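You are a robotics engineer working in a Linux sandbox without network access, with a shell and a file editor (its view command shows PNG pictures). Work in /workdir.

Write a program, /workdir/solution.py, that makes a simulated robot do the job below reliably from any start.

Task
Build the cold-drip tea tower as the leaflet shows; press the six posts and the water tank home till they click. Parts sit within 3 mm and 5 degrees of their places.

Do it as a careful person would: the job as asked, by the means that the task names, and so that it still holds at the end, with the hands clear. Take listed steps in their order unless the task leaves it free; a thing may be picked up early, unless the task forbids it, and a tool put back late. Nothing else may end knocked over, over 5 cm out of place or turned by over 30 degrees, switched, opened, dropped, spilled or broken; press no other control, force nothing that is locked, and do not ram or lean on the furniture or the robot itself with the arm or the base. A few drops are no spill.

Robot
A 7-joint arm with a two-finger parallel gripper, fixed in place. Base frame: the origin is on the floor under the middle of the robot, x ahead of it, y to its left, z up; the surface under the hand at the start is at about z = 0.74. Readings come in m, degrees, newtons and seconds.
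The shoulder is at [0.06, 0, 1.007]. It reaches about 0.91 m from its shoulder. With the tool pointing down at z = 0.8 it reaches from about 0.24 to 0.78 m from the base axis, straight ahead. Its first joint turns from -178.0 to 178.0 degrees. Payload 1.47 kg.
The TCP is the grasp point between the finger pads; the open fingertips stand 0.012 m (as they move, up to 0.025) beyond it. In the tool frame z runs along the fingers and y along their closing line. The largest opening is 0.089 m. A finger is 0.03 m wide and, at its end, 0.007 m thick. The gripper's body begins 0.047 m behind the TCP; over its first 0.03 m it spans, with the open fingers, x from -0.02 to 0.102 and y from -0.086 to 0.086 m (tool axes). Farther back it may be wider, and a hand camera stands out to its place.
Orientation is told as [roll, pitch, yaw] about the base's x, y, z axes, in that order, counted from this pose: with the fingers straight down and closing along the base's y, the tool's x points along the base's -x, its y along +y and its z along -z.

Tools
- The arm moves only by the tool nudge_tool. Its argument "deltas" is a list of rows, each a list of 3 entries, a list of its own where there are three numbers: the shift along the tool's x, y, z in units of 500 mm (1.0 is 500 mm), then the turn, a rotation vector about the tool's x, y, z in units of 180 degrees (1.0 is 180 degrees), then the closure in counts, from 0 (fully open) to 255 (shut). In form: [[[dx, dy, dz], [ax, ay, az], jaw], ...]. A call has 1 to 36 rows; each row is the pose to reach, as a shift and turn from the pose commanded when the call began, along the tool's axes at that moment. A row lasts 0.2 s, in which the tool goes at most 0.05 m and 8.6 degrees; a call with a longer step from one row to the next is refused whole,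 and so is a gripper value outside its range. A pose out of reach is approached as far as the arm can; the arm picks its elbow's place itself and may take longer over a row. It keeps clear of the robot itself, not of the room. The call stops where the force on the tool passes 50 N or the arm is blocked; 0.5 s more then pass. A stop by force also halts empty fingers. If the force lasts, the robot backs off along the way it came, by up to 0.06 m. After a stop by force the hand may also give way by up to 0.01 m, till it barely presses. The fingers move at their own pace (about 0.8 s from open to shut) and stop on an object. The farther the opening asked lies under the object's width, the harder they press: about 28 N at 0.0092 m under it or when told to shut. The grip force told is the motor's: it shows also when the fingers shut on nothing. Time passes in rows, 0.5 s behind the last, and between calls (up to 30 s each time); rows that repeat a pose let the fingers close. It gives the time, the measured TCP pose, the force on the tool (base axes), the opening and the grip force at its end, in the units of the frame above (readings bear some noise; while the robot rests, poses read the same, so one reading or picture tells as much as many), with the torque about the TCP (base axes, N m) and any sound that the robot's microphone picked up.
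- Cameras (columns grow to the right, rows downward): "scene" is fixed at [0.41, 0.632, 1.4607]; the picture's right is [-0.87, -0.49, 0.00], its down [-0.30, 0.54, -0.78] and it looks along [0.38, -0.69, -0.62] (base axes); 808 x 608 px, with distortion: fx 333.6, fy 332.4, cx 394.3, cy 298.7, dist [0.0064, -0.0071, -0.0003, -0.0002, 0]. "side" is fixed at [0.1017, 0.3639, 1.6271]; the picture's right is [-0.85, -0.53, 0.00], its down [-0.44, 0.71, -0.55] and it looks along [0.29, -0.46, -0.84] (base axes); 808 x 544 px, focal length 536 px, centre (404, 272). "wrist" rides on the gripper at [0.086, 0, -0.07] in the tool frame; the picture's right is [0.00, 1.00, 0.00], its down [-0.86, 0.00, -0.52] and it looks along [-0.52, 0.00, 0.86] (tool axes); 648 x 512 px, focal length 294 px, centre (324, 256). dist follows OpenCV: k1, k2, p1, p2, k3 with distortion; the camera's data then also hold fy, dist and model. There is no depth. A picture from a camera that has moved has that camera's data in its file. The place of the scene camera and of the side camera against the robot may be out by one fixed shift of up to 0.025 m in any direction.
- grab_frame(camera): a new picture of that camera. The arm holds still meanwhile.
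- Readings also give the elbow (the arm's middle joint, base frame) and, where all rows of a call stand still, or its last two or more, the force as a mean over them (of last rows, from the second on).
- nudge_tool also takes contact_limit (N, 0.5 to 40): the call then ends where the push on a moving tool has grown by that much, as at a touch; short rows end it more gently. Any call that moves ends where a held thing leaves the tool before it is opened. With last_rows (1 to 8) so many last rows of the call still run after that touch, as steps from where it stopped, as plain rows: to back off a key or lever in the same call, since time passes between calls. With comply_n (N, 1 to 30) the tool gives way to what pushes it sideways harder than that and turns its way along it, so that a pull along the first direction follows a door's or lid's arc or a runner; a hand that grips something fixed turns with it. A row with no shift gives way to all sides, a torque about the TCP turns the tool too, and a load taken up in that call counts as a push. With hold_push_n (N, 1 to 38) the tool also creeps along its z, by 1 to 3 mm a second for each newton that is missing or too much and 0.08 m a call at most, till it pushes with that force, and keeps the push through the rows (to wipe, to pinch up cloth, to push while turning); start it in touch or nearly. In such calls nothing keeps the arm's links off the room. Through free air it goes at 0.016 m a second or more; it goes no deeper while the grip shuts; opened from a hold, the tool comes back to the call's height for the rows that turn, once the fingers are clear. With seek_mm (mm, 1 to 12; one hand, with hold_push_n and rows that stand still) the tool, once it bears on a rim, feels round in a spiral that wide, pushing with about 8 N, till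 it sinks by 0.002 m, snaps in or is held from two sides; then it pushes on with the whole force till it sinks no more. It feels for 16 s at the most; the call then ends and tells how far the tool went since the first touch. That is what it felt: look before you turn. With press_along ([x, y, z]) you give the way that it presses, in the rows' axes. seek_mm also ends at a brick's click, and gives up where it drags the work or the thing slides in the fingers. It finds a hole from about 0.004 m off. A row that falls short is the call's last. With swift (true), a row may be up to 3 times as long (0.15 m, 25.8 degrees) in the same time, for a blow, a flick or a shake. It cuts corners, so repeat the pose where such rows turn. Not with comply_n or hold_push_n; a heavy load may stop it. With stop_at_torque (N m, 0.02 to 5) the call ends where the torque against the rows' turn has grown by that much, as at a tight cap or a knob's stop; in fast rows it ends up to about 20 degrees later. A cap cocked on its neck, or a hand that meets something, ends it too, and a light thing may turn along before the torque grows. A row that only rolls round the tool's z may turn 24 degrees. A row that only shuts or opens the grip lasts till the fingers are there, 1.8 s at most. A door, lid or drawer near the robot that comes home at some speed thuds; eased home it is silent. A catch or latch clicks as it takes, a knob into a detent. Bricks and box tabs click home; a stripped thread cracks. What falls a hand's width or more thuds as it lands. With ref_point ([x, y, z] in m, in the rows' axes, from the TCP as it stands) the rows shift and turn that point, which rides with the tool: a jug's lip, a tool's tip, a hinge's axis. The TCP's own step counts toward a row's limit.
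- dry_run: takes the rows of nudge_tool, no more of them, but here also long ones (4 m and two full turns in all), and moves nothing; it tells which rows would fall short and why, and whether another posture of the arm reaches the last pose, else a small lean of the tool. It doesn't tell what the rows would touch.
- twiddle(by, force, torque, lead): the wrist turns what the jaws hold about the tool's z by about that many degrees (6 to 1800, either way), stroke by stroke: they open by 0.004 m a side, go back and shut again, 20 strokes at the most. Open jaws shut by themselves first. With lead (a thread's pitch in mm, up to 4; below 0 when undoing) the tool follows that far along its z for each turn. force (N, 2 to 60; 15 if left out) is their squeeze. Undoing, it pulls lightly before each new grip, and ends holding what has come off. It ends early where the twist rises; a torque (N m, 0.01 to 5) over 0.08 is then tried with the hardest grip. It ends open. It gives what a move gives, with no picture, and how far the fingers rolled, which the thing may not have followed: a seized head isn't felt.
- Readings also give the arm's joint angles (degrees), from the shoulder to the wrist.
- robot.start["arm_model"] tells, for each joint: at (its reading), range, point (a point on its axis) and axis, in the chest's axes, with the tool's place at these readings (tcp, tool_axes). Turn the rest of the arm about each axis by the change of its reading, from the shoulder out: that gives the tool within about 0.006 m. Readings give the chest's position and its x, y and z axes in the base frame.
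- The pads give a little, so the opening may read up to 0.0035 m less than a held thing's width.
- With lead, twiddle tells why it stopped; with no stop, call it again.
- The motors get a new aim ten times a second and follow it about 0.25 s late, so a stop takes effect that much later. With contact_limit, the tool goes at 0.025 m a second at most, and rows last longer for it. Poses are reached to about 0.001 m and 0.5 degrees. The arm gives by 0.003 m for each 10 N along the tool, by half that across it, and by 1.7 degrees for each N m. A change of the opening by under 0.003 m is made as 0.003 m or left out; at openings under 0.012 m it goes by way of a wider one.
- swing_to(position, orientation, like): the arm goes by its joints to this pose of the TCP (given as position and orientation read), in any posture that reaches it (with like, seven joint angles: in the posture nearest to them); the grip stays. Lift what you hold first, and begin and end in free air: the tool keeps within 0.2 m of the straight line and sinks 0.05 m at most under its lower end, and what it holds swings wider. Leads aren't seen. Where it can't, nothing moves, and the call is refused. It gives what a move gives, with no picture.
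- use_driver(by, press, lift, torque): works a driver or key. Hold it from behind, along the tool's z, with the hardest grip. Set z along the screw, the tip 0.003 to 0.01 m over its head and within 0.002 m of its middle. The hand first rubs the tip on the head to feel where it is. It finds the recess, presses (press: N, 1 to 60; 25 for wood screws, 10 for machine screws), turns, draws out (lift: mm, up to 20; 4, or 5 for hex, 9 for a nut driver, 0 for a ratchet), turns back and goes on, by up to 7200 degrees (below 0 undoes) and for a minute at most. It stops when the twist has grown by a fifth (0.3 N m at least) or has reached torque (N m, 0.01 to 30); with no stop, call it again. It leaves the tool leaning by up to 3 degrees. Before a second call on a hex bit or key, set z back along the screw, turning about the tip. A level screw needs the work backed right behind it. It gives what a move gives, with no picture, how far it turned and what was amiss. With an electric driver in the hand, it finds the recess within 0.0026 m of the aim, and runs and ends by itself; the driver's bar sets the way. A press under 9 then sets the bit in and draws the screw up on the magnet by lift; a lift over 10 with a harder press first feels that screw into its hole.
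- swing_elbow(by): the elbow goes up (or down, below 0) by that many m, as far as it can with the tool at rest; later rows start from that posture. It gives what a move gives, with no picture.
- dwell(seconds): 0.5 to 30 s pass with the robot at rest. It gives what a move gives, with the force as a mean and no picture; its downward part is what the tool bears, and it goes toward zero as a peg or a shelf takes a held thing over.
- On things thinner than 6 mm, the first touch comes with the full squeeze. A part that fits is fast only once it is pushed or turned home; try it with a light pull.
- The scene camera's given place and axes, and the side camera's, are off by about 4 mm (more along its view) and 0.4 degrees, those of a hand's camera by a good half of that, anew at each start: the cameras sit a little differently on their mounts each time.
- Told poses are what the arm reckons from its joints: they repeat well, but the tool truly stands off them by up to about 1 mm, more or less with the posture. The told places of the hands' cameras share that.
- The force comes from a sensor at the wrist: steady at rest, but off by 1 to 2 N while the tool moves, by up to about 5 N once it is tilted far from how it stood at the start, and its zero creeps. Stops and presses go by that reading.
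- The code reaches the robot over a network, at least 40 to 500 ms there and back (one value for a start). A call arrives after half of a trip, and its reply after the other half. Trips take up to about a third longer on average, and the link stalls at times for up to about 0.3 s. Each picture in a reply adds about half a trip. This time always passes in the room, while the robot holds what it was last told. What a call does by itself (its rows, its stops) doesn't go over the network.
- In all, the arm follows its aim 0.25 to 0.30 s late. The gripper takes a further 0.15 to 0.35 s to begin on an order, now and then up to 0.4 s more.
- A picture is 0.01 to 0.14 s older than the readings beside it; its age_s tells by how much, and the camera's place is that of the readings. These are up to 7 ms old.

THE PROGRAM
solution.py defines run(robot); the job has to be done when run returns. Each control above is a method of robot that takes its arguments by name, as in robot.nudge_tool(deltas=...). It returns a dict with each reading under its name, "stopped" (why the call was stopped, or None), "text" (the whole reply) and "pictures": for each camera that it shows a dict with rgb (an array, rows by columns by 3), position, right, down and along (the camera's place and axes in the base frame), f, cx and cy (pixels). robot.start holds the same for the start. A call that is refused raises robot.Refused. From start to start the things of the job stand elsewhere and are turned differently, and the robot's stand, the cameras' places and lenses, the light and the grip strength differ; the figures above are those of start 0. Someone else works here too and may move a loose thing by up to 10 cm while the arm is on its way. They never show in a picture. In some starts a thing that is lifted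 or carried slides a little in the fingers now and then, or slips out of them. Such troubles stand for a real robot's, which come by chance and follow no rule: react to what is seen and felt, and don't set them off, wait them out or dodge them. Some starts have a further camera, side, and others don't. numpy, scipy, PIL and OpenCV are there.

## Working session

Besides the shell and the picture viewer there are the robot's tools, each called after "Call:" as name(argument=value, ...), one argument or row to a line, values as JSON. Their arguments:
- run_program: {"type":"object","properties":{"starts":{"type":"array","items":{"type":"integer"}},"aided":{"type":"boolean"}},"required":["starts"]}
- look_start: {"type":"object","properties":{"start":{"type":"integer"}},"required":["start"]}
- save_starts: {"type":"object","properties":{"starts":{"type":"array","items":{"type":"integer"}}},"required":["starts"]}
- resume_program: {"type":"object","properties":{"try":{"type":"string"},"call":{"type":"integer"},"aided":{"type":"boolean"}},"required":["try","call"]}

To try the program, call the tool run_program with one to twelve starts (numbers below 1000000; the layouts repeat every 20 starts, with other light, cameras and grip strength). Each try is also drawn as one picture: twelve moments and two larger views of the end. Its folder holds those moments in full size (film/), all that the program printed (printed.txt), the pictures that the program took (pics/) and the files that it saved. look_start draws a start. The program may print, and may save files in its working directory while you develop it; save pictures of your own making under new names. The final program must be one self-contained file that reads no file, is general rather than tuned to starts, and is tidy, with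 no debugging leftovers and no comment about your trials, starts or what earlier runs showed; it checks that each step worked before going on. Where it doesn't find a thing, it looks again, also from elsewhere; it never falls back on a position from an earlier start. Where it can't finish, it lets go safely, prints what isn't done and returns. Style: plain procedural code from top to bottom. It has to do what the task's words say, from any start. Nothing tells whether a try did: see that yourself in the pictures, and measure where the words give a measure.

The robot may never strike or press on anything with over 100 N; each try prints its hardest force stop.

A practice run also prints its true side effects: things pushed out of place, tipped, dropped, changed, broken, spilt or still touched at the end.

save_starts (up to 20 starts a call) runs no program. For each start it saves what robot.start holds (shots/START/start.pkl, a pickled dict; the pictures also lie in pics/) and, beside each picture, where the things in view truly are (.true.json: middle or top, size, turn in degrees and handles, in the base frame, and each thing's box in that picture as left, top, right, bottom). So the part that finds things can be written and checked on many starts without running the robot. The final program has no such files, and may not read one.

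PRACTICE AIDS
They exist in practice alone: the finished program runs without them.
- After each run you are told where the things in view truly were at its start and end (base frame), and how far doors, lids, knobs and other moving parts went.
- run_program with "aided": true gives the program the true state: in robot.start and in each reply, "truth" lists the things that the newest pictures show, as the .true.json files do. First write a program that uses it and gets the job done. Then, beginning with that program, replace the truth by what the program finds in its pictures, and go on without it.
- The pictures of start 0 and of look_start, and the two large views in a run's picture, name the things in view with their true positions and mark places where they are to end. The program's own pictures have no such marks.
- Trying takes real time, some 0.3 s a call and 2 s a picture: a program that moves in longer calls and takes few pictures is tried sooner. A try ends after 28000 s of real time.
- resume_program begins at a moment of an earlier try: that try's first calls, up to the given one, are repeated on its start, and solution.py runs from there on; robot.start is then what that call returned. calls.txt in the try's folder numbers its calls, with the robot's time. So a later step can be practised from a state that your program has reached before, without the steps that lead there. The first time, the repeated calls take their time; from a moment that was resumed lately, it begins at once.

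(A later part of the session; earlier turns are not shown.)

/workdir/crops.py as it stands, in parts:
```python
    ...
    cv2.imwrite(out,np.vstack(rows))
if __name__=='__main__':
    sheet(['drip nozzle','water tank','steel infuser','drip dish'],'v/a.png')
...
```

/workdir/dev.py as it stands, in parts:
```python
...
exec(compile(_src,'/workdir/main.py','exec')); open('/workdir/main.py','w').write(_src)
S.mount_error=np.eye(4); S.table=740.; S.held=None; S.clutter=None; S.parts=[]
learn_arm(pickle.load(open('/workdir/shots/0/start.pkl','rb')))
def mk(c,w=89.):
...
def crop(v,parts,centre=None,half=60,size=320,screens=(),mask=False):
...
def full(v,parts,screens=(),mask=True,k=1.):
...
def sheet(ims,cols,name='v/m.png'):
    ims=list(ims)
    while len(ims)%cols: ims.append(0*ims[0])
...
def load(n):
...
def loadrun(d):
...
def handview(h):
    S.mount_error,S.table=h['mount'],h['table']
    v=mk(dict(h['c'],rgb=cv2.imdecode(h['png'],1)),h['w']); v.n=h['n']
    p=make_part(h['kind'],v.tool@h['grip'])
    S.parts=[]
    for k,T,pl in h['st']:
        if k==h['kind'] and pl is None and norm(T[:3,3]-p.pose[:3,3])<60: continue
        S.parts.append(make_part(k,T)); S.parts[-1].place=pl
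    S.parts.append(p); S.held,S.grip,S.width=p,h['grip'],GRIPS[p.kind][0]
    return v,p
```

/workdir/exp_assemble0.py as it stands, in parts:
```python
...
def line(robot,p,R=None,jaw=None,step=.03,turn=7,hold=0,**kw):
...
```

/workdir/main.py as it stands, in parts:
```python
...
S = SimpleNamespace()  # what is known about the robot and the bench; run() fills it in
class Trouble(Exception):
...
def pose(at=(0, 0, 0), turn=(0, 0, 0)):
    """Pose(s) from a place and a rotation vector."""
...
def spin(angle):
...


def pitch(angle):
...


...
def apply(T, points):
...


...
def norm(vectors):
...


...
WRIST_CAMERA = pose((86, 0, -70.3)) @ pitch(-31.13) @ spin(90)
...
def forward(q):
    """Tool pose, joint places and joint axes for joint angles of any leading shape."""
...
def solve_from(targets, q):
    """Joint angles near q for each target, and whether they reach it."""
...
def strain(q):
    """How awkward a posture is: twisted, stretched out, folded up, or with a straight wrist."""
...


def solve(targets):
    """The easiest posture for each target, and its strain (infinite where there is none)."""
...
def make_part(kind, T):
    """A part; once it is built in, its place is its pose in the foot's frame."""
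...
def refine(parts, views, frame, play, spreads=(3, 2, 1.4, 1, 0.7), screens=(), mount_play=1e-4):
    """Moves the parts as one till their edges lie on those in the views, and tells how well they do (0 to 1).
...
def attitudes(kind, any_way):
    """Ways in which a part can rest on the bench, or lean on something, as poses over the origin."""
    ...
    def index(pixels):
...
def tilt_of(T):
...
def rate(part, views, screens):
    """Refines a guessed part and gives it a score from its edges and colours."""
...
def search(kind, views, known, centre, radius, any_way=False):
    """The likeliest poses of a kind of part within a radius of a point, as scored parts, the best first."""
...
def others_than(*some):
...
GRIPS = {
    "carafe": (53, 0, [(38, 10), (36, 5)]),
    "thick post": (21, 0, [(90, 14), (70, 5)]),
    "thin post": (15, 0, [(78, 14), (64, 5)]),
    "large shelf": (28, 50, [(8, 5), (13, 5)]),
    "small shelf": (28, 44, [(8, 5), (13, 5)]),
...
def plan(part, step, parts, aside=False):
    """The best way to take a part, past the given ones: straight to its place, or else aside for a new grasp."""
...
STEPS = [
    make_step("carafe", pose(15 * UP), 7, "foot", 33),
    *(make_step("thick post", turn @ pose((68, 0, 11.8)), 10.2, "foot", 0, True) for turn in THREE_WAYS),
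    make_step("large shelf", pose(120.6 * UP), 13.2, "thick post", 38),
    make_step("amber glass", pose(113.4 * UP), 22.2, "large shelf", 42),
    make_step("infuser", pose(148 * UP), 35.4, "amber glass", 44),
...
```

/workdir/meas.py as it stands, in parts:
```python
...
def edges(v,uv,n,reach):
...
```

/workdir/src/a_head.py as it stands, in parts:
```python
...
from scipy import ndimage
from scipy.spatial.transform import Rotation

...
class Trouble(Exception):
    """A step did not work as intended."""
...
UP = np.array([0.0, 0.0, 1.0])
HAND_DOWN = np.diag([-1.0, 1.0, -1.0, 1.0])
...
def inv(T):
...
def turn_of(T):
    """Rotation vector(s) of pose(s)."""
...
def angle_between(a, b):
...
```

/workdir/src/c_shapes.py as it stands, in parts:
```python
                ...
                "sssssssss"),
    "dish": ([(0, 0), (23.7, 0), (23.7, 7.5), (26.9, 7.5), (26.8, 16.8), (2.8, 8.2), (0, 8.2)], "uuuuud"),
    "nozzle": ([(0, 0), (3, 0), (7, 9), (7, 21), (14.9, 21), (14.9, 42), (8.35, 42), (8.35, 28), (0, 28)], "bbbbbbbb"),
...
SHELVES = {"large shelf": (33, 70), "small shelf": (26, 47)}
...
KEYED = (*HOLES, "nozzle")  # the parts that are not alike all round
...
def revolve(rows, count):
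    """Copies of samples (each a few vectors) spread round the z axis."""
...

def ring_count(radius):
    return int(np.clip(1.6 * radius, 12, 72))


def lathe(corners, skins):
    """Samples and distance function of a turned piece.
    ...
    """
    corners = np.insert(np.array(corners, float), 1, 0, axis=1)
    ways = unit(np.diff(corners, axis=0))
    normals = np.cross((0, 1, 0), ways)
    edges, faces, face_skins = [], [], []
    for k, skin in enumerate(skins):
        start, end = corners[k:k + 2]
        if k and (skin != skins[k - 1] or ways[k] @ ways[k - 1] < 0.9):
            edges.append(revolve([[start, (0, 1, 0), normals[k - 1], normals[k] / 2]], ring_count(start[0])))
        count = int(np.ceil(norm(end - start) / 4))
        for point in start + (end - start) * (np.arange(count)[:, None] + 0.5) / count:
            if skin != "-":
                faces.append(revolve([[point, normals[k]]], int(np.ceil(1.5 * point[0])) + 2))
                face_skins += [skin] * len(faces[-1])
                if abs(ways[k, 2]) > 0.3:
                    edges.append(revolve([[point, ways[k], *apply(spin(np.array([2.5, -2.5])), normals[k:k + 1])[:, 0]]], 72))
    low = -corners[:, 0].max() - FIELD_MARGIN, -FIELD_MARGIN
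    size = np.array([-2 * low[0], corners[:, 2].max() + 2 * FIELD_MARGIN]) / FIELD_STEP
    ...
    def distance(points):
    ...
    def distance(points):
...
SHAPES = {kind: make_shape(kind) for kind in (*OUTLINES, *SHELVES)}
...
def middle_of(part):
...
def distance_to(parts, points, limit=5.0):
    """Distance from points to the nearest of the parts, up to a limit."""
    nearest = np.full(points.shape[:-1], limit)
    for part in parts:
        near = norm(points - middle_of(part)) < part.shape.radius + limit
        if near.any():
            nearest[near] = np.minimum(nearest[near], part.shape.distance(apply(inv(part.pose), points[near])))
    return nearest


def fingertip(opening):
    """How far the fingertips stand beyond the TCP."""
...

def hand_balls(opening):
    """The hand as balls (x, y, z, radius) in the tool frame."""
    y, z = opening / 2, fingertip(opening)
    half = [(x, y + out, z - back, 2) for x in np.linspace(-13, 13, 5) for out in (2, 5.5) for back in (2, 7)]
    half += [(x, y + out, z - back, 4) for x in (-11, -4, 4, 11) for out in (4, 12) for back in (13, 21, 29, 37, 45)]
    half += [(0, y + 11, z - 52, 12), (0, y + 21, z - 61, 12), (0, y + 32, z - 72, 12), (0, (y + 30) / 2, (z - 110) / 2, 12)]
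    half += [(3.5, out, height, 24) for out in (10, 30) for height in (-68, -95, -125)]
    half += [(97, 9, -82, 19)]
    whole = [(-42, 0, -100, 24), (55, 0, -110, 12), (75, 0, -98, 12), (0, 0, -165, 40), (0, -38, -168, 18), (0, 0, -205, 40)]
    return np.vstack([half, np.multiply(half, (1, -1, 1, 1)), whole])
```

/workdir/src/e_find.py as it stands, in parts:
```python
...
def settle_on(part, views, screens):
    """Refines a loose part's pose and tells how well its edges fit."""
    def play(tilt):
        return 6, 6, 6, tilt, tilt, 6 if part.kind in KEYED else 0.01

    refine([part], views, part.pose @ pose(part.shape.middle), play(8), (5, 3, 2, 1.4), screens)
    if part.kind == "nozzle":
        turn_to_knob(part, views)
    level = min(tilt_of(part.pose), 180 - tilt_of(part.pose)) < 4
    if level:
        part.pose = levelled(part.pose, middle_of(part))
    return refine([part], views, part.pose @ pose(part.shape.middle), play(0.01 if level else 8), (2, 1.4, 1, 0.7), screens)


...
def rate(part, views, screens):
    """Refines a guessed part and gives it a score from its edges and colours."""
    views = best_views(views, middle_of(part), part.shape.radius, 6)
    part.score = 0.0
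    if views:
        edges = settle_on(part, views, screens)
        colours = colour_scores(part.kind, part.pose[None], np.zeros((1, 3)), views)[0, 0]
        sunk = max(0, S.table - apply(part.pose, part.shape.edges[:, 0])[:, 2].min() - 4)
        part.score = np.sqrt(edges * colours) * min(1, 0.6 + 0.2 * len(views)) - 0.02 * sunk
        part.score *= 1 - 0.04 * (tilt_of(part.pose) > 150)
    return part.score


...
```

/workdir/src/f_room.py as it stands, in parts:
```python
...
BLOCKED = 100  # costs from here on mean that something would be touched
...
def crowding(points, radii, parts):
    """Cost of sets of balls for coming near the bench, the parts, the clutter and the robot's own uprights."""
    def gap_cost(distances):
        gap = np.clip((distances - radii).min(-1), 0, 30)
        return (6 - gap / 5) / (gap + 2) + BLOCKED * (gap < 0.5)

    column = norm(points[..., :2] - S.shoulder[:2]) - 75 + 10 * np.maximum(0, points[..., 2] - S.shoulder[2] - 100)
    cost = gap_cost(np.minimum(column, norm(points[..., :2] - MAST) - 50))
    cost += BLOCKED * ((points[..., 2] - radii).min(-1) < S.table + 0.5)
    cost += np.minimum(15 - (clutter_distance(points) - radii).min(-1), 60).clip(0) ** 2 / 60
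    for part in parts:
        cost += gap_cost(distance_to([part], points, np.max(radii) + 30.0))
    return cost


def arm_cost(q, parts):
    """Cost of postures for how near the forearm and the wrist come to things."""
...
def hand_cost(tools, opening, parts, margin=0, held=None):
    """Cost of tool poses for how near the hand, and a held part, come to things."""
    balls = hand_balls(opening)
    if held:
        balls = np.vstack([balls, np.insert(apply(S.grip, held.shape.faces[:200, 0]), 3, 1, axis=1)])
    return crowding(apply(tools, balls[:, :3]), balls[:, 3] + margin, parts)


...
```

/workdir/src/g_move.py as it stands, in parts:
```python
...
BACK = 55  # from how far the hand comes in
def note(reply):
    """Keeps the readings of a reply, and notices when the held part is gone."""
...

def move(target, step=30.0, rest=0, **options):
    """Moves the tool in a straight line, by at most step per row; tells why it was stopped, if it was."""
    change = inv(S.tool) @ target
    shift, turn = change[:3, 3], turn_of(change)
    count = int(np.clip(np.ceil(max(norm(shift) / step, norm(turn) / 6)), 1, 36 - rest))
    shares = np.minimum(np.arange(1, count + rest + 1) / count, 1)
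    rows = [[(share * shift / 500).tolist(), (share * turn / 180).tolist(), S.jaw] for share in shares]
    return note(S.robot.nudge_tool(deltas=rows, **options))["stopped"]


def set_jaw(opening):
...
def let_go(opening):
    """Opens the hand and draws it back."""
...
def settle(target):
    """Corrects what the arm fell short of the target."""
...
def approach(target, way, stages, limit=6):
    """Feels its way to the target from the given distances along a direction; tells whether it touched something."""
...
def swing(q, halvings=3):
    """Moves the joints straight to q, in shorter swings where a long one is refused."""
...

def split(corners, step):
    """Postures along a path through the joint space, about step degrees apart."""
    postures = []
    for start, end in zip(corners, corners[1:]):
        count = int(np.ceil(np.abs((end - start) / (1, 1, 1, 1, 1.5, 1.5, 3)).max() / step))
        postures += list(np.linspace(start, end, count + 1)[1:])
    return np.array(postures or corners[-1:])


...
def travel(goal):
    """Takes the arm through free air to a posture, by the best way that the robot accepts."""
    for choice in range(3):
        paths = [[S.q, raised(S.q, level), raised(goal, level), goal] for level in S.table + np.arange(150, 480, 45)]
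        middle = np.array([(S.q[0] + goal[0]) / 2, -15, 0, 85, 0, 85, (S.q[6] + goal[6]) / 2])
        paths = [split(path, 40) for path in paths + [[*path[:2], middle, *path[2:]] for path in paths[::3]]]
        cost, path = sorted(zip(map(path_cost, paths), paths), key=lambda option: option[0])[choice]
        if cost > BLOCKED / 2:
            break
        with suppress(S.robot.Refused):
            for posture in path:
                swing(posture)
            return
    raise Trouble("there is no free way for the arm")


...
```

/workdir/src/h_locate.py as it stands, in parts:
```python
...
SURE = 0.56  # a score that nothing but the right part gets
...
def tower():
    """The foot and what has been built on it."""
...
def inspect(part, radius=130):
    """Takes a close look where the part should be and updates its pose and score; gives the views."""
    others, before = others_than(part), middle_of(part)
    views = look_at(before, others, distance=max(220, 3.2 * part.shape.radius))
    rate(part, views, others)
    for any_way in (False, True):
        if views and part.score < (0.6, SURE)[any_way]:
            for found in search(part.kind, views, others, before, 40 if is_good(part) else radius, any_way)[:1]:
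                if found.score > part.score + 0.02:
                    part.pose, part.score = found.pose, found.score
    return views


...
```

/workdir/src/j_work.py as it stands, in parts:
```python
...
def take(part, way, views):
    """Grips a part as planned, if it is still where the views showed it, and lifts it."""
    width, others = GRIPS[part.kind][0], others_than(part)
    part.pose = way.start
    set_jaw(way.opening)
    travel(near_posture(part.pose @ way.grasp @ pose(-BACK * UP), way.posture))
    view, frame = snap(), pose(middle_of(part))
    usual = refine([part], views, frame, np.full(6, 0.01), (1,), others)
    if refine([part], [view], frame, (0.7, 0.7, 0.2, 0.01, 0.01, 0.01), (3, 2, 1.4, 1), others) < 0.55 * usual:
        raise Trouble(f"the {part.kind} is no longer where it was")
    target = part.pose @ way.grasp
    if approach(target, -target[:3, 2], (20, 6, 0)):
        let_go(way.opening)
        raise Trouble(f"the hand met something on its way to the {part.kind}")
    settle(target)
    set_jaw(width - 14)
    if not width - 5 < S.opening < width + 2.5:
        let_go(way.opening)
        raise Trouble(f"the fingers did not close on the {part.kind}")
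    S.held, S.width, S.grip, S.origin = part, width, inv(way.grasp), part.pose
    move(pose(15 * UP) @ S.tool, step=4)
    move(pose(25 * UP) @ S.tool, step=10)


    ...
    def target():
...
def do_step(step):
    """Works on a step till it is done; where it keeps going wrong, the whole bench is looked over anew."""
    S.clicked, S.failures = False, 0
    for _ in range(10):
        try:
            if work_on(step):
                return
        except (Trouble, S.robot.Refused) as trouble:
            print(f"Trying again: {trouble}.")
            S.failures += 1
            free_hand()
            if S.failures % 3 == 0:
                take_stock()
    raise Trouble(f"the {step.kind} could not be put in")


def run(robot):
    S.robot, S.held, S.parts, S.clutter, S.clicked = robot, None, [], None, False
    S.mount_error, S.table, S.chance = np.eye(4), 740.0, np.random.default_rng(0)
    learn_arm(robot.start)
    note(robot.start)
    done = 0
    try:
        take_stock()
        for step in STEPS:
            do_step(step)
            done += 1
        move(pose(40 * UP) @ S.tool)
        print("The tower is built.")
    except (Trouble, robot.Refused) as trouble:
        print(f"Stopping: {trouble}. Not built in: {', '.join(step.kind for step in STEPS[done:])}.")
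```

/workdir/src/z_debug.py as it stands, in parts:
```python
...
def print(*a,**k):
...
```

View /workdir/v/m.png

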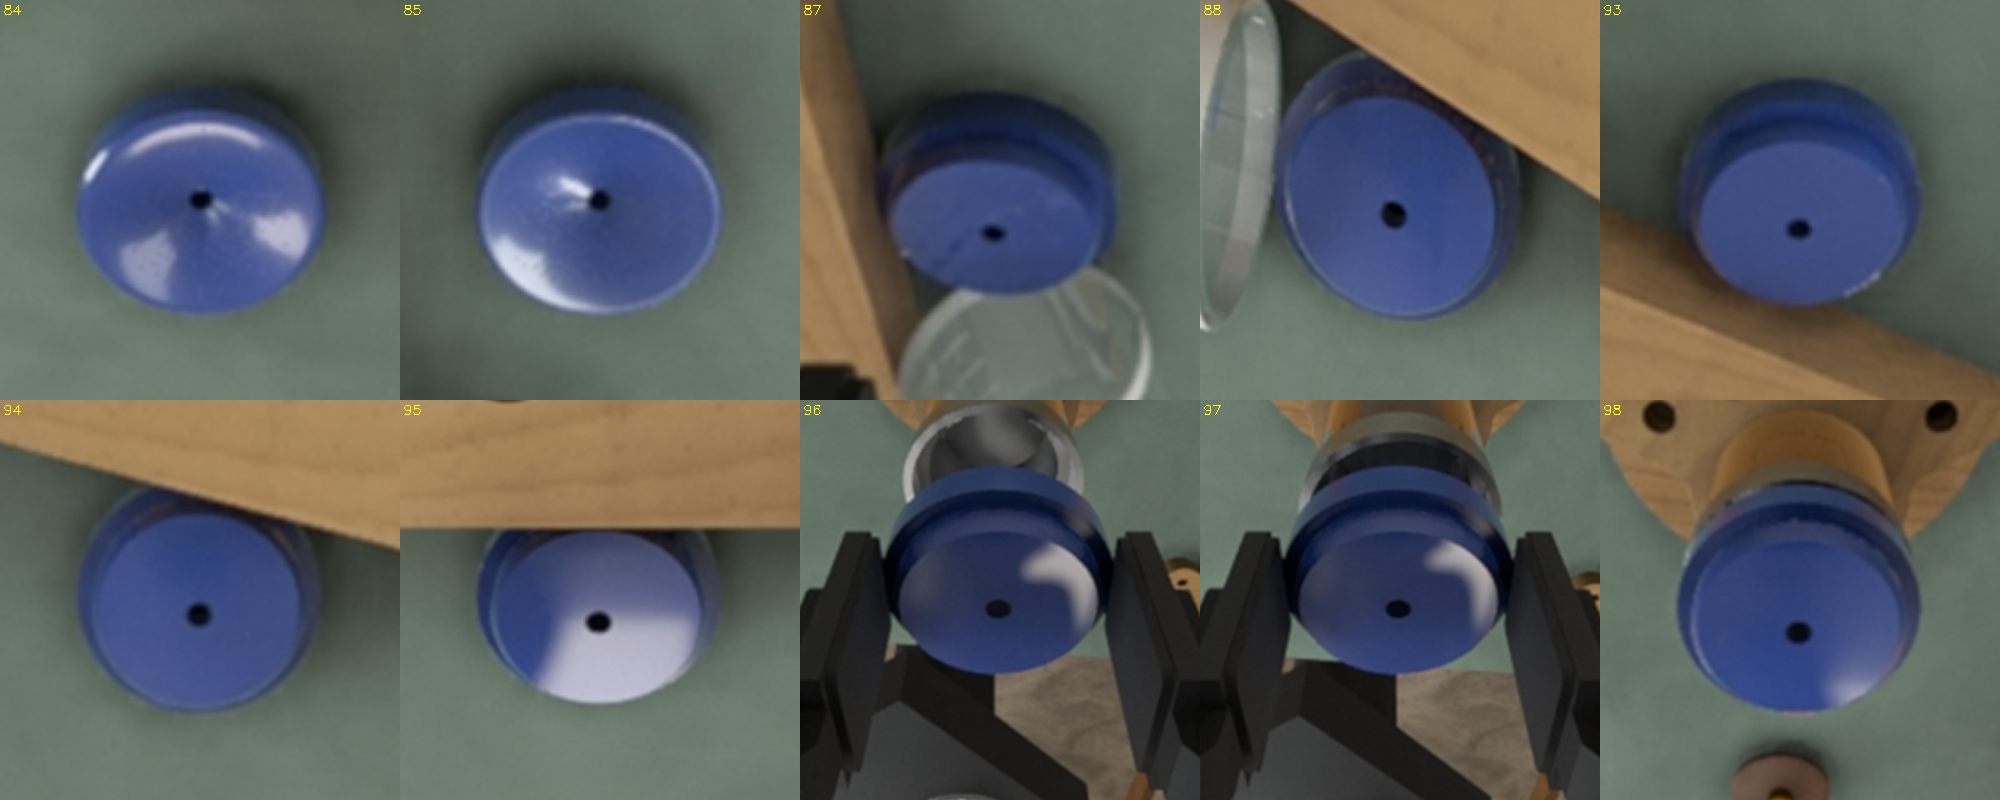

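```bash
cd /workdir && export OMP_NUM_THREADS=1 OPENBLAS_NUM_THREADS=1 && nproc && cat > u4.py <<'EOF'
from dev import *
from multiprocessing import Pool
def scene(state,k):
    d=pickle.load(open(state,'rb')); parts=d.pop('parts'); S.__dict__.update(d); S.clutter=np.float32(S.clutter)
    foot=make_part('foot',parts[0][1]); foot.place=np.eye(4); S.parts=[foot]
    for st in STEPS[:k]:
        p=make_part(st.kind,foot.pose@st.place); p.place=st.place; S.parts.append(p)
    S.failures=0; S.chance=np.random.default_rng(0); S.q=np.array([0,0,0,100,0,60,0.])
def job(a):
    kind,tilt=a
    k=[s.kind for s in STEPS].index(kind); res=[]
    rng=np.random.default_rng(1)
    for state in (sorted(glob.glob('runs/018_start91/state1??.pkl'))[0],sorted(glob.glob('runs/018_start90/state1??.pkl'))[0]):
      scene(state,k)
      A=attitudes(kind,False); A=A[np.abs(tilt_of(A)-tilt)<1]
      ok=(S.room>70)&(np.abs(norm((S.spots-S.shoulder)[...,:2])-500)<130)&(norm(S.spots-S.parts[0].pose[:3,3])>170)&(norm(S.spots-S.parts[0].pose[:3,3])<400)
      for i in range(4):
        p=make_part(kind,pose(rng.choice(S.spots[ok]))@spin(rng.uniform(0,360))@A[0]); S.parts.append(p)
        w=plan(p,STEPS[k],others_than(p)); S.parts.pop()
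        res.append('%4.0f%s'%(w.cost,'    ' if w.rest is None else '/%-3.0f'%tilt_of(w.rest[0])))
    return '%-12s %4d '%a+' '.join(res)
if __name__=='__main__':
    J=[(kind,t) for kind in (sys.argv[1:] or GRIPS) for t in sorted(set(tilt_of(attitudes(kind,False)).round().astype(int)))]
    with Pool(4) as P:
        for r in P.imap(job,J): print(r,flush=True)
EOF
time python u4.py
```

```text
1
carafe          0    1        1        1        1        1        1        1        1    
carafe         90    4        5        5        3        4        2        3        3    
carafe        180   13/90    13/90    12/90    12/90    13/90    12/90    13/90    12/90 
thick post      0    2        2        2        2        2        2        2        2    
thick post     90    9        9        9        8        8        7        8        9    
thin post       0    4        4        4        4        4        4        4        4    
thin post      90   11       10       10        9      216      215      216      216    
large shelf     0    1        2        1        1        1        1        2        1    
large shelf   180  inf      inf      inf      inf      inf      inf      inf      inf    
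small shelf     0    1        2        1        1        1        1        1        1    
amber glass     0    2        2        1        1        2        1        2        1    
amber glass    90    5        6        4        3        4        3        4        4    
amber glass   180   15/90    14/90    14/90    14/90    14/90    14/90    14/90    14/90 
infuser         0    2        2        2        2        2        2        3        2    
infuser        83    6        7        6        4        5        4        4        5    
infuser       180  inf      inf      inf      inf      inf      inf      inf      inf    
dish            0    2        2        2        2        2        2        2        2    
dish          180  inf      inf      inf      inf      inf      inf      inf      inf    
nozzle          0    2        2        2        2        3        2        2        2    
nozzle         61    7        8        6        5        6        4        6        5    
nozzle         90   12       12       11       11       11       11       12       11    
nozzle        180  inf      inf      inf      inf      inf      inf      inf      inf    
tank            0    1        1        1        1        1        1        1        1    
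tank           46    1        3        2        2        1        1        3        1    
tank           90    5        6        4        3        4        2        3        3    
tank          180   13/90    13/90    12/90    12/90    13/90    12/90    13/90    13/90 
lid             0    1        1        1        1        1        1        1        1    
lid           145  inf      inf      inf      inf      inf      inf      inf      inf    
lid           180  inf      inf      inf      inf      inf      inf      inf      inf    
real	4m26.447s
user	7m43.472s
sys	0m12.398s
```

```bash
cd /workdir && export OMP_NUM_THREADS=1 OPENBLAS_NUM_THREADS=1 && python - <<'EOF'
def sub(f,a,b):
    s=open(f).read(); assert a in s,(f,a); open(f,'w').write(s.replace(a,b))
sub('src/c_shapes.py','"dish": ([(0, 0), (23.7, 0), (23.7, 7.5), (26.9, 7.5), (26.8, 16.8), (2.8, 8.2), (0, 8.2)], "uuuuud")','"dish": ([(0, 0), (2.8, 0), (23.7, 0), (23.7, 7.5), (26.9, 7.5), (26.8, 16.8), (2.8, 8.2), (0, 8.2)], "duuuuud")')
EOF
cat > u5.py <<'EOF'
from dev import *
get,L=loadrun('018_start93')
ims=[]
for ns,c in (((84,85),(678,133)),((87,88),(666,206)),((93,94),(666,206))):
    vs=[get(n) for n in ns]
    for T in (pose((*c,S.table)),pose((*c,S.table+16.8))@pitch(180)):
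        p=make_part('dish',T); rate(p,vs,[])
        print(ns,'%.2f'%p.score,middle_of(p),'%.0f'%tilt_of(p.pose), 'low %.1f'%(apply(p.pose,p.shape.edges[:,0])[:,2].min()-S.table),'edges %.2f'%refine([p],vs,p.pose,np.full(6,.01),(.7,)))
        ims+=[crop(v,[p],half=45,size=400) for v in vs]
    for any_way in (0,1):
        print('   search',[('%.2f'%p.score,'%.0f'%tilt_of(p.pose),middle_of(p).round()) for p in search('dish',vs,[],np.array((*c,750.)),130,any_way)[:4]])
sheet(ims,4)
EOF
python u5.py
```

```text
(84, 85) 0.76 [677.82 133.17 747.38] 0 low -0.6 edges 0.68
(84, 85) 0.54 [678.85 132.75 751.82] 166 low -3.2 edges 0.40
   search [('0.76', '0', array([678., 133., 747.])), ('0.59', '180', array([677., 133., 754.])), ('0.18', '7', array([674., 105., 752.])), ('0.15', '10', array([651., 141., 746.]))]
   search [('0.77', '0', array([678., 133., 747.])), ('0.76', '0', array([678., 133., 747.])), ('0.75', '1', array([678., 133., 747.])), ('0.65', '4', array([678., 134., 749.]))]
(87, 88) 0.46 [666.64 206.87 744.66] 14 low -8.8 edges 0.40
(87, 88) 0.62 [666.24 206.67 747.89] 176 low -2.4 edges 0.53
   search [('0.59', '175', array([666., 207., 748.])), ('0.49', '12', array([667., 207., 744.])), ('0.27', '178', array([681., 183., 768.])), ('0.26', '0', array([679., 183., 764.]))]
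   search [('0.62', '176', array([666., 206., 748.])), ('0.59', '175', array([666., 207., 748.])), ('0.56', '171', array([666., 207., 748.])), ('0.53', '9', array([664., 204., 749.]))]
(93, 94) 0.61 [666.17 206.33 741.89] 0 low -6.0 edges 0.57
(93, 94) 0.65 [666.23 206.14 748.43] 175 low -2.4 edges 0.55
   search [('0.66', '175', array([666., 206., 748.])), ('0.60', '0', array([666., 206., 742.])), ('0.18', '8', array([666., 178., 763.])), ('0.11', '172', array([640., 205., 751.]))]
   search [('0.67', '175', array([666., 206., 748.])), ('0.66', '175', array([666., 206., 748.])), ('0.66', '175', array([666., 206., 748.])), ('0.60', '0', array([666., 206., 742.]))]
```

View /workdir/v/m.png

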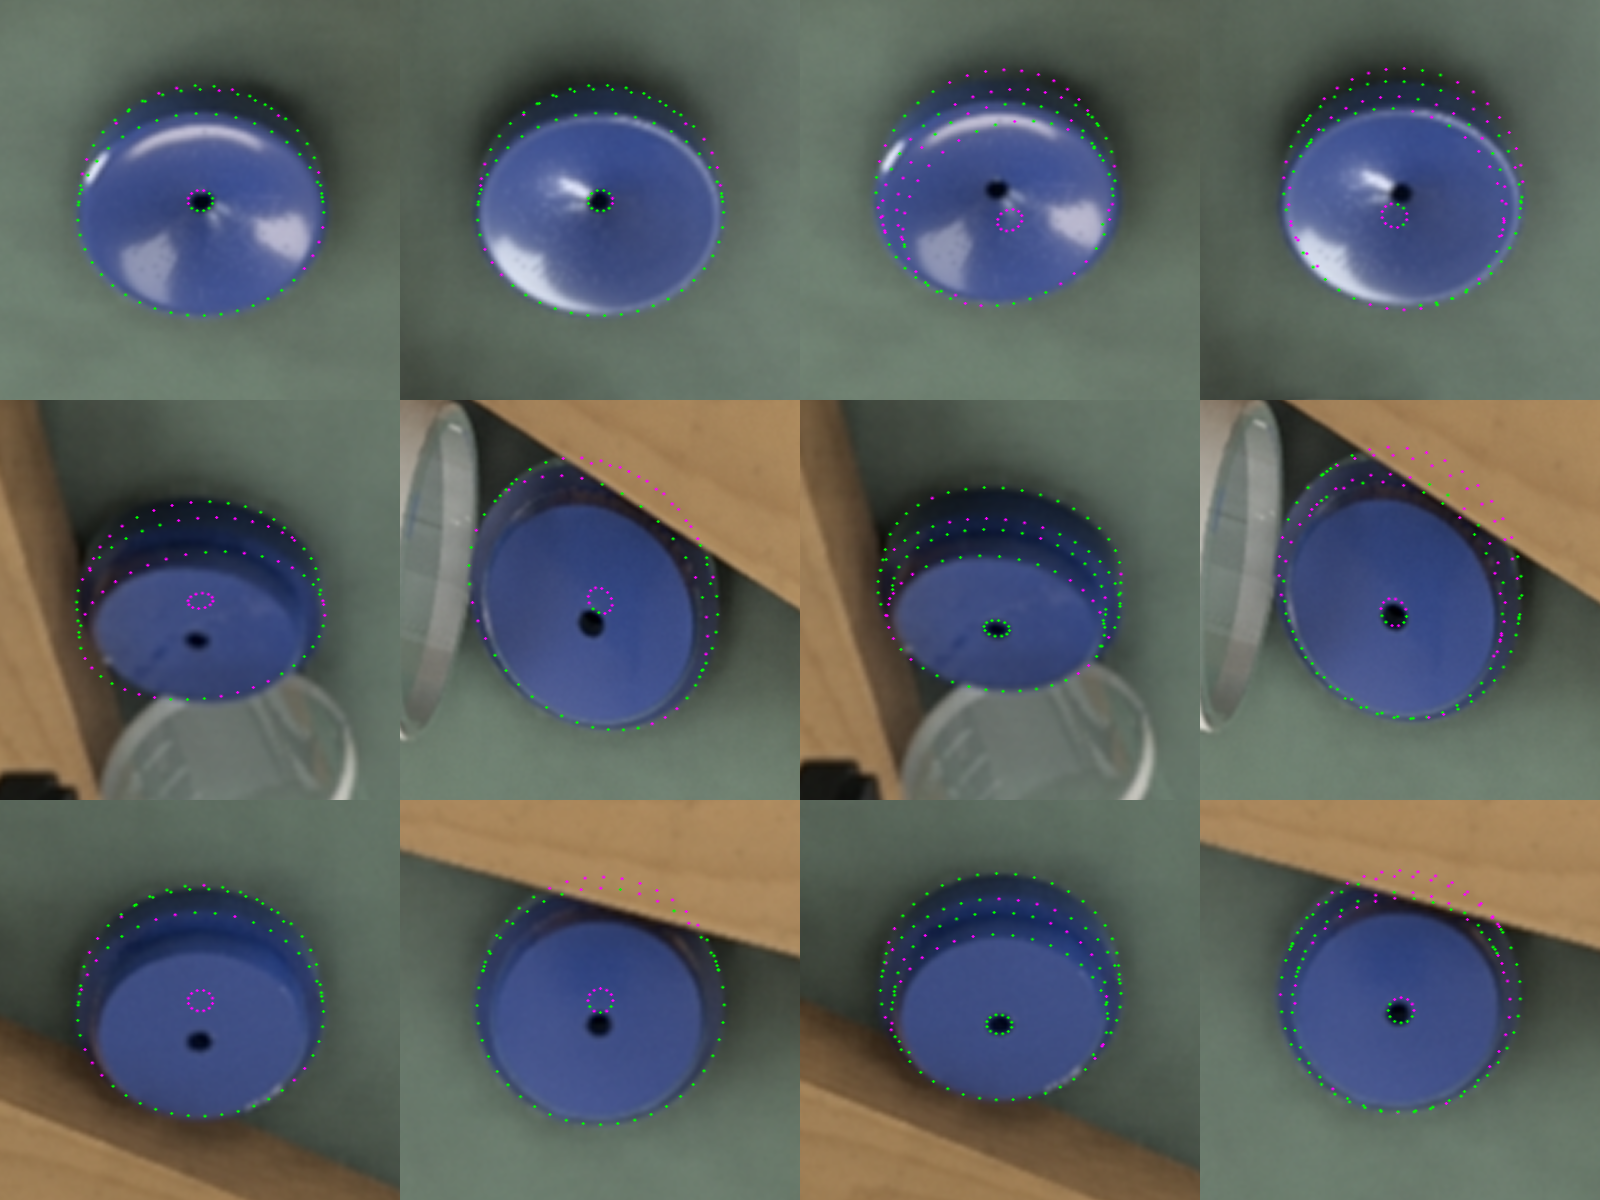

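```bash
cd /workdir && export OMP_NUM_THREADS=1 OPENBLAS_NUM_THREADS=1 && python - <<'EOF'
def sub(f,a,b):
    s=open(f).read(); assert a in s,(f,a); open(f,'w').write(s.replace(a,b))
sub('src/c_shapes.py','"dish": ([(0, 0), (2.8, 0), (23.7, 0), (23.7, 7.5), (26.9, 7.5), (26.8, 16.8), (2.8, 8.2), (0, 8.2)], "duuuuud")','"dish": ([(0, 0), (2.5, 0), (23.7, 0), (23.7, 7.5), (26.9, 7.5), (26.8, 16.8), (2.5, 8), (0, 8)], "duuuuud")')
sub('src/c_shapes.py','''            edges.append(revolve([[start, (0, 1, 0), normals[k - 1], normals[k] / 2]], ring_count(start[0])))
''','''            count = 48 if skins[k - 1:k + 1].count("d") == 1 else int(np.clip(1.6 * start[0], 12, 72))
            edges.append(revolve([[start, (0, 1, 0), normals[k - 1], normals[k] / 2]], count))
''')
sub('src/c_shapes.py','''def ring_count(radius):
    return int(np.clip(1.6 * radius, 12, 72))


''','')
sub('src/e_find.py','[:, 2].min() - 4)','[:, 2].min() - 3)')
sub('src/e_find.py','- 0.02 * sunk','- 0.03 * sunk')
sub('src/e_find.py','180 - tilt_of(part.pose)) < 4','180 - tilt_of(part.pose)) < 6')
EOF
python u5.py
```

```text
(84, 85) 0.77 [678.04 133.2  747.84] 0 low -0.1 edges 0.75
(84, 85) 0.47 [679.15 133.31 750.28] 170 low -2.9 edges 0.33
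   search [('0.78', '0', array([678., 133., 748.])), ('0.54', '180', array([677., 133., 754.])), ('0.20', '12', array([672., 165., 750.])), ('0.17', '180', array([688., 168., 769.]))]
   search [('0.79', '1', array([678., 133., 748.])), ('0.79', '0', array([678., 133., 748.])), ('0.78', '0', array([678., 133., 748.])), ('0.78', '0', array([678., 133., 748.]))]
(87, 88) 0.31 [666.63 206.83 744.77] 14 low -8.7 edges 0.31
(87, 88) 0.63 [666.06 206.43 749.04] 180 low 0.4 edges 0.60
   search [('0.65', '180', array([666., 206., 749.])), ('0.57', '9', array([666., 206., 757.])), ('0.25', '12', array([638., 217., 750.])), ('0.23', '0', array([657., 243., 745.]))]
   search [('0.65', '180', array([666., 206., 749.])), ('0.64', '180', array([666., 206., 749.])), ('0.57', '9', array([666., 206., 757.])), ('0.52', '22', array([665., 205., 753.]))]
(93, 94) 0.49 [666.16 206.31 741.94] 0 low -6.0 edges 0.42
(93, 94) 0.68 [666.22 206.35 749.09] 180 low 0.5 edges 0.61
   search [('0.67', '180', array([666., 206., 749.])), ('0.57', '7', array([664., 203., 748.])), ('0.22', '7', array([638., 213., 752.])), ('0.11', '173', array([695., 223., 755.]))]
   search [('0.69', '175', array([666., 206., 749.])), ('0.69', '177', array([666., 206., 749.])), ('0.68', '180', array([666., 206., 749.])), ('0.67', '180', array([666., 206., 749.]))]
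```

```bash
cd /workdir && export OMP_NUM_THREADS=1 OPENBLAS_NUM_THREADS=1 && cp -r src src_v18 && cat > src/i_plan.py <<'EOF'


# ---------------------------------------------------------------- planning grasps

# Where the fingers can take a part, the best place first:
# its width there, the height, and how far the fingertips reach past that point.
GRIPS = {
    "carafe": [(53, 38, 10), (53, 36, 5)],
    "thick post": [(21, 90, 14), (21, 70, 5), (21, 35, 5)],
    "thin post": [(15, 78, 14), (15, 64, 4), (15, 30, 4)],
    "large shelf": [(28, 8, 5), (28, 13, 5), (28, 3, 5)],
    "small shelf": [(28, 8, 5), (28, 13, 5)],
    "amber glass": [(52, 57, 12), (52, 62, 6), (52, 35, 6)],
    "infuser": [(54, 42, 5), (54, 45, 3), (45, 15, 8)],
    "dish": [(54, 13, 4), (54, 16, 3), (54, 8.5, 4)],
    "nozzle": [(30, 35, 9), (30, 38, 5), (30, 27, 5)],
    "tank": [(58, 47, 16), (58, 58, 10)],
    "lid": [(17.5, 22, 7), (17.5, 25, 4), (59, 9, 5)],
}
ARM_GRIPS = {"large shelf": 50, "small shelf": 44}  # how far out a shelf's arm is held
FLAT = (*SHELVES, "dish", "lid")  # let go of at a slant, these drop onto their undersides
GAPS, GAP_COSTS = (22, 10, 5), (0, 1.5, 5)  # by how much the open hand is wider than the part
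ALL_ROUND = spin(np.arange(0.0, 360, 15))
THREE_WAYS = spin(np.array([0.0, 120, 240]))


def grasps_of(kind):
    """Tool poses in a part's frame from which the hand can close on it, the part's widths there, and their costs."""
    turns = ALL_ROUND[::12] if kind in SHELVES else ALL_ROUND if kind == "nozzle" else ALL_ROUND[:1]
    choices = [(rank, side, width, pose((ARM_GRIPS.get(kind, 0), 0, height)) @ turn @ pitch(tilt) @ HAND_DOWN
                @ pose((side, 0, depth - fingertip(width))))
               for rank, (width, height, depth) in enumerate(GRIPS[kind]) for side in ((0, -10, 10) if rank else (0,))
               for turn in turns for tilt in range(-165, 181, 15)]
    ranks, sides, widths, grasps = map(np.array, zip(*choices))
    slant = angle_between((grasps @ WRIST_CAMERA)[:, :3, 3], UP)  # seen end-on, a slide in the fingers hardly shows
    costs = ranks ** 2 + np.abs(sides) / 4 + (180 - tilt_of(grasps)) / 30 + np.maximum(0, 36 - slant) / 8
    for gap, back in ((2, 0), (GAPS[1], 10), (GAPS[1], 25)):
        balls = hand_balls(widths + gap)
        clearances = SHAPES[kind].distance(apply(grasps @ pose(-back * UP), balls[..., :3])) - balls[..., 3]
        costs += BLOCKED * (clearances.min(1) < 0)
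    if kind == "nozzle":
        costs += np.abs(grasps[:, 0, 1])
    return grasps[costs < BLOCKED], widths[costs < BLOCKED], costs[costs < BLOCKED]


def same_poses(kind):
    """Turns that leave a part looking the same."""
    return THREE_WAYS if kind in SHELVES else ALL_ROUND[:1] if kind == "nozzle" else ALL_ROUND


def access(tools, widths, parts, lift):
    """For tool poses of any leading shape: the cost of closing or opening the hand there, coming in from behind
    and lifting by so much; the posture; and the opening to come in with."""
    shape = tools.shape[:-2]
    tools, widths = tools.reshape(-1, 4, 4), np.broadcast_to(widths, shape).ravel()
    costs, postures, openings = np.full(len(tools), np.inf), np.zeros((len(tools), 7)), np.zeros(len(tools))
    usable = np.flatnonzero(tools[:, 2, 2] < 0.1)
    if len(usable):
        usable = usable[hand_cost(tools[usable], widths[usable], []) < BLOCKED]
    if len(usable):
        q, cost = solve(tools[usable])
        usable, q, cost = usable[cost < np.inf], q[cost < np.inf], cost[cost < np.inf]
    if len(usable):
        tools, widths = tools[usable], widths[usable]
        for away in (tools @ pose(-BACK * UP), pose(lift * UP) @ tools):
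            other, reached = solve_from(away, q)
            cost += np.where(reached, np.abs(other - q).max(1) / 40 + strain(other) / 4, np.inf)
        ways = [extra + np.max([hand_cost(tools @ pose(-back * UP), widths + gap, parts) for back in (0, 20, BACK)], 0)
                for gap, extra in zip(GAPS, GAP_COSTS)]
        lifted = np.max([hand_cost(pose(height * UP) @ tools, widths, parts) for height in (0, lift / 2, lift)], 0)
        costs[usable] = cost + arm_cost(q, parts) + np.maximum(np.min(ways, 0), lifted)
        postures[usable], openings[usable] = q, widths + np.take(GAPS, np.argmin(ways, 0))
    return costs.reshape(shape), postures.reshape(*shape, 7), openings.reshape(shape)


def goals_of(step):
    """The poses that a step's part may have in the tower."""
    return S.parts[0].pose @ step.place @ (THREE_WAYS if step.kind in KEYED else ALL_ROUND)


def resting_places(part):
    """For some clear patches of the bench: the poses in which a part may be put aside there, each with a like one."""
    spots = S.spots[::3, ::3]
    room = np.minimum(S.room[::3, ::3], distance_to(others_than(part), spots + 15 * UP, 150.0)) - part.shape.radius
    costs = np.abs(norm((spots - S.shoulder)[..., :2]) - 480) / 3 - np.minimum(room, 60) + norm(spots - middle_of(part)) / 20
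    costs[room < 15] = np.inf
    if part.kind == "nozzle":
        leans = pitch(90) @ spin(np.array([70.0, -70]))
    else:
        leans = pitch(np.array((0.0, -35, -55, -75) if part.kind in FLAT else (90.0,) if part.kind == "tank" else (0.0, 90)))
    turns = (ALL_ROUND[::2, None] @ leans).reshape(-1, 4, 4) @ pose(-part.shape.middle)
    turns[:, 2, 3] -= apply(turns, part.shape.edges[:, 0])[..., 2].min(1)
    for _ in range(3):
        if costs.min() < np.inf:
            spot = spots.reshape(-1, 3)[costs.argmin()]
            costs[norm(spots - spot) < 100] = np.inf
            yield (pose(spot) @ turns)[:, None] @ same_poses(part.kind)[::12]


def plan(part, step, parts, aside=False):
    """The best way to take a part, past the given ones: straight to its place, or else aside for a new grasp."""
    grasps, widths, grasp_costs = grasps_of(part.kind)
    starts = part.pose @ same_poses(part.kind)
    taking, postures, openings = access(starts[:, None] @ grasps, widths, parts, 40)
    first = taking.min(0) + grasp_costs / 3 + S.failures * S.chance.random(len(grasps))
    last = access(goals_of(step)[:, None] @ grasps, widths, parts, step.depth + 30)[0].min(0) + grasp_costs
    options = [(BLOCKED * aside + first + last, None)]
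    if options[0][0].min() > first.min() + 12 and first.min() < BLOCKED:
        useful = np.minimum(first, last) < BLOCKED
        for rests in resting_places(part):
            resting = np.full((len(rests), len(grasps)), np.inf)
            resting[:, useful] = access(rests[:, :, None] @ grasps[useful], widths[useful], parts, 40)[0].min(1)
            afterwards = 3 + last.min() if part.kind in FLAT else (resting + last).min(1, keepdims=True)
            totals = 6 + first + resting + afterwards + tilt_of(rests[:, :1]) / 45
            best = totals.min(1).argmin()
            options.append((totals[best], rests[best]))
    totals, rest = min(options, key=lambda option: option[0].min())
    grasp = totals.argmin()
    start = taking[:, grasp].argmin()
    return SimpleNamespace(cost=totals[grasp], start=starts[start], grasp=grasps[grasp], width=widths[grasp], rest=rest,
                           posture=postures[start, grasp], opening=openings[start, grasp])
EOF
python - <<'EOF'
def sub(f,a,b):
    s=open(f).read(); assert a in s,(f,a); open(f,'w').write(s.replace(a,b))
f='src/c_shapes.py'
s=open(f).read()
a=s.index('def hand_balls(')
s=s[:a]+'''def hand_balls(opening):
    """The hand as balls (x, y, z, radius) in the tool frame, for one opening or for each of several."""
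    if np.ndim(opening):
        openings, which = np.unique(opening, return_inverse=True)
        return np.array([hand_balls(one) for one in openings])[which]
'''+s[a:].split('"""\n',1)[1]
open(f,'w').write(s)
f='src/f_room.py'
sub(f,'return crowding(apply(tools, balls[:, :3]), balls[:, 3] + margin, parts)','return crowding(apply(tools, balls[..., :3]), balls[..., 3] + margin, parts)')
sub(f,'''    for part in parts:
        cost += gap_cost(distance_to([part], points, np.max(radii) + 30.0))
''','''    for bumps in S.bumps:
        cost += 25 * ((bumps.query(points, distance_upper_bound=np.max(radii) + 1)[0] - radii).min(-1) < 1)
    for part in parts:
        cost += gap_cost(distance_to([part], points, np.max(radii) + 30.0))
''')
sub(f,"the parts, the clutter and the robot's own uprights.","the robot's own uprights, the clutter, past bumps and the parts.")
sub('src/a_head.py','from scipy.spatial.transform','from scipy.spatial import cKDTree\nfrom scipy.spatial.transform')
f='src/g_move.py'
sub(f,'''def move(target, step=30.0, rest=0, **options):
    """Moves the tool in a straight line, by at most step per row; tells why it was stopped, if it was."""
    change = inv(S.tool) @ target
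    shift, turn = change[:3, 3], turn_of(change)
    count = int(np.clip(np.ceil(max(norm(shift) / step, norm(turn) / 6)), 1, 36 - rest))
    shares = np.minimum(np.arange(1, count + rest + 1) / count, 1)
    rows = [[(share * shift / 500).tolist(), (share * turn / 180).tolist(), S.jaw] for share in shares]
    return note(S.robot.nudge_tool(deltas=rows, **options))["stopped"]
''','''def follow(changes, **options):
    """Takes the tool through poses, told from where it is now; tells why it was stopped, if it was."""
    rows = [[(change[:3, 3] / 500).tolist(), (turn_of(change) / 180).tolist(), S.jaw] for change in changes]
    return note(S.robot.nudge_tool(deltas=rows, **options))["stopped"]


def shares_of(change, step, rest=0):
    """How far a change of pose has got in each row, at no more than step per row and with rows of rest at the end."""
    count = int(np.clip(np.ceil(max(norm(change[:3, 3]) / step, norm(turn_of(change)) / 5)), 1, 36 - rest))
    return np.minimum(np.arange(1, count + rest + 1) / count, 1)[:, None]


def move(target, step=30.0, rest=0, **options):
    """Moves the tool in a straight line."""
    change = inv(S.tool) @ target
    shares = shares_of(change, step, rest)
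    return follow(pose(shares * change[:3, 3], shares * turn_of(change)), **options)
''')
sub(f,'''def split(corners, step):''','''def carry_to(q):
    """Like swing, but at a gentle pace, unless the wrist gets too straight for that."""
    postures = S.q + shares_of(inv(S.tool) @ forward(q)[0], 20) * (q - S.q)
    if np.abs(postures[:, 5]).min() > 15:
        with suppress(S.robot.Refused):
            if follow(inv(S.tool) @ forward(postures)[0]):
                raise Trouble("the arm was stopped on its way")
            if np.abs(S.q - q).max() < 8:
                return
    swing(q)


def split(corners, step):''')
sub(f,'''                swing(posture)
            return''','''                (carry_to if S.held else swing)(posture)
            return''')
f='src/h_locate.py'
sub(f,'if views and part.score < (0.6, SURE)[any_way]:','if views and (part.score < (0.6, SURE)[any_way] or S.failures and not any_way):')
f='src/j_work.py'
sub(f,'width, others = GRIPS[part.kind][0], others_than(part)\n    part.pose = way.start','others, part.pose = others_than(part), way.start')
sub(f,'''    if approach(target, -target[:3, 2], (20, 6, 0)):
        let_go(way.opening)
        raise Trouble(f"the hand met something on its way to the {part.kind}")
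    settle(target)
    set_jaw(width - 14)
    if not width - 5 < S.opening < width + 2.5:
        let_go(way.opening)
        raise Trouble(f"the fingers did not close on the {part.kind}")
    S.held, S.width, S.grip, S.origin = part, width, inv(way.grasp), part.pose
''','''    if not approach(target, -target[:3, 2], (20, 6, 0)):
        settle(target)
    short = (inv(S.tool) @ target)[2, 3]
    if short > 3.5:
        rims = [(x, side * (S.opening / 2 + 8), fingertip(S.opening)) for x in range(-15, 16, 3) for side in (1, -1)]
        S.bumps.append(cKDTree(apply(S.tool, np.array(rims))))
        let_go(way.opening)
        raise Trouble(f"the hand met something on its way to the {part.kind}")
    set_jaw(way.width - 14)
    if not way.width - 5 < S.opening < way.width + 2.5:
        let_go(way.opening)
        raise Trouble(f"the fingers did not close on the {part.kind}")
    S.held, S.width, S.grip, S.origin = part, way.width, pose(short * UP) @ inv(way.grasp), part.pose
''')
sub(f,'S.clicked, S.failures = False, 0\n    for _ in range(10):','S.clicked, S.failures, S.bumps = False, 0, []\n    for _ in range(14):')
sub(f,'S.mount_error, S.table, S.chance = np.eye(4), 740.0, np.random.default_rng(0)','S.failures, S.bumps, S.chance = 0, [], np.random.default_rng(0)\n    S.mount_error, S.table = np.eye(4), 740.0')
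sub('dev.py','S.parts=[]\nlearn_arm','S.parts=[]; S.bumps=[]; S.failures=0\nlearn_arm')
sub('dev.py','GRIPS[p.kind][0]','GRIPS[p.kind][0][0]')
sub('u4.py','with Pool(4) as P:\n        for r in P.imap(job,J): print(r,flush=True)','for j in J: t=time.time(); print(job(j),"%.1f s"%((time.time()-t)/8),flush=True)')
EOF
grep -n "GRIPS\|STANDS\|LIES" src/*.py | grep -v i_plan; time python u4.py
```

```text
carafe          0    1        1        1        1        1        1        1        1     1.1 s
carafe         90    4        5        5        3        4        2        3        3     0.8 s
carafe        180   13/90    13/90    12/90    12/90    13/90    12/90    13/90    12/90  3.4 s
thick post      0    2        2        2        2        2        2        2        2     2.1 s
thick post     90    9        9        9        8        8        7        8        9     1.3 s
thin post       0    4        4        4        4        4        4        4        4     3.4 s
thin post      90   10        9        9        9       13/0     12/0     13/0     12/0   3.6 s
large shelf     0    1        2        1        1        1        1        2        1     0.4 s
large shelf   180   16/75    16/75    16/75    16/75    16/75    16/75    16/75    17/75  9.2 s
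small shelf     0    1        2        1        1        1        1        1        1     0.4 s
amber glass     0    2        2        1        1        2        1        2        1     3.4 s
amber glass    90    5        6        4        3        4        3        4        4     2.7 s
amber glass   180   14/90    14/90    14/90    14/90    14/90    14/90    14/90    14/90  7.9 s
infuser         0    2        2        2        2        2        2        3        2     2.2 s
infuser        83    6        7        6        4        5        4        4        5     2.1 s
infuser       180   16/90    16/90    16/90    16/90    16/90    16/90    16/90    16/90  6.0 s
dish            0    2        2        2        2        2        2        2        2     3.0 s
dish          180   18/75    17/75    17/75    17/75    18/75    17/75    18/75    17/75  7.8 s
nozzle          0    2        2        2        2        3        2        2        2     7.0 s
Still running in the background as job /tmp/bash_jobs.1000/54ec300fe3fd (pid 26351).
```

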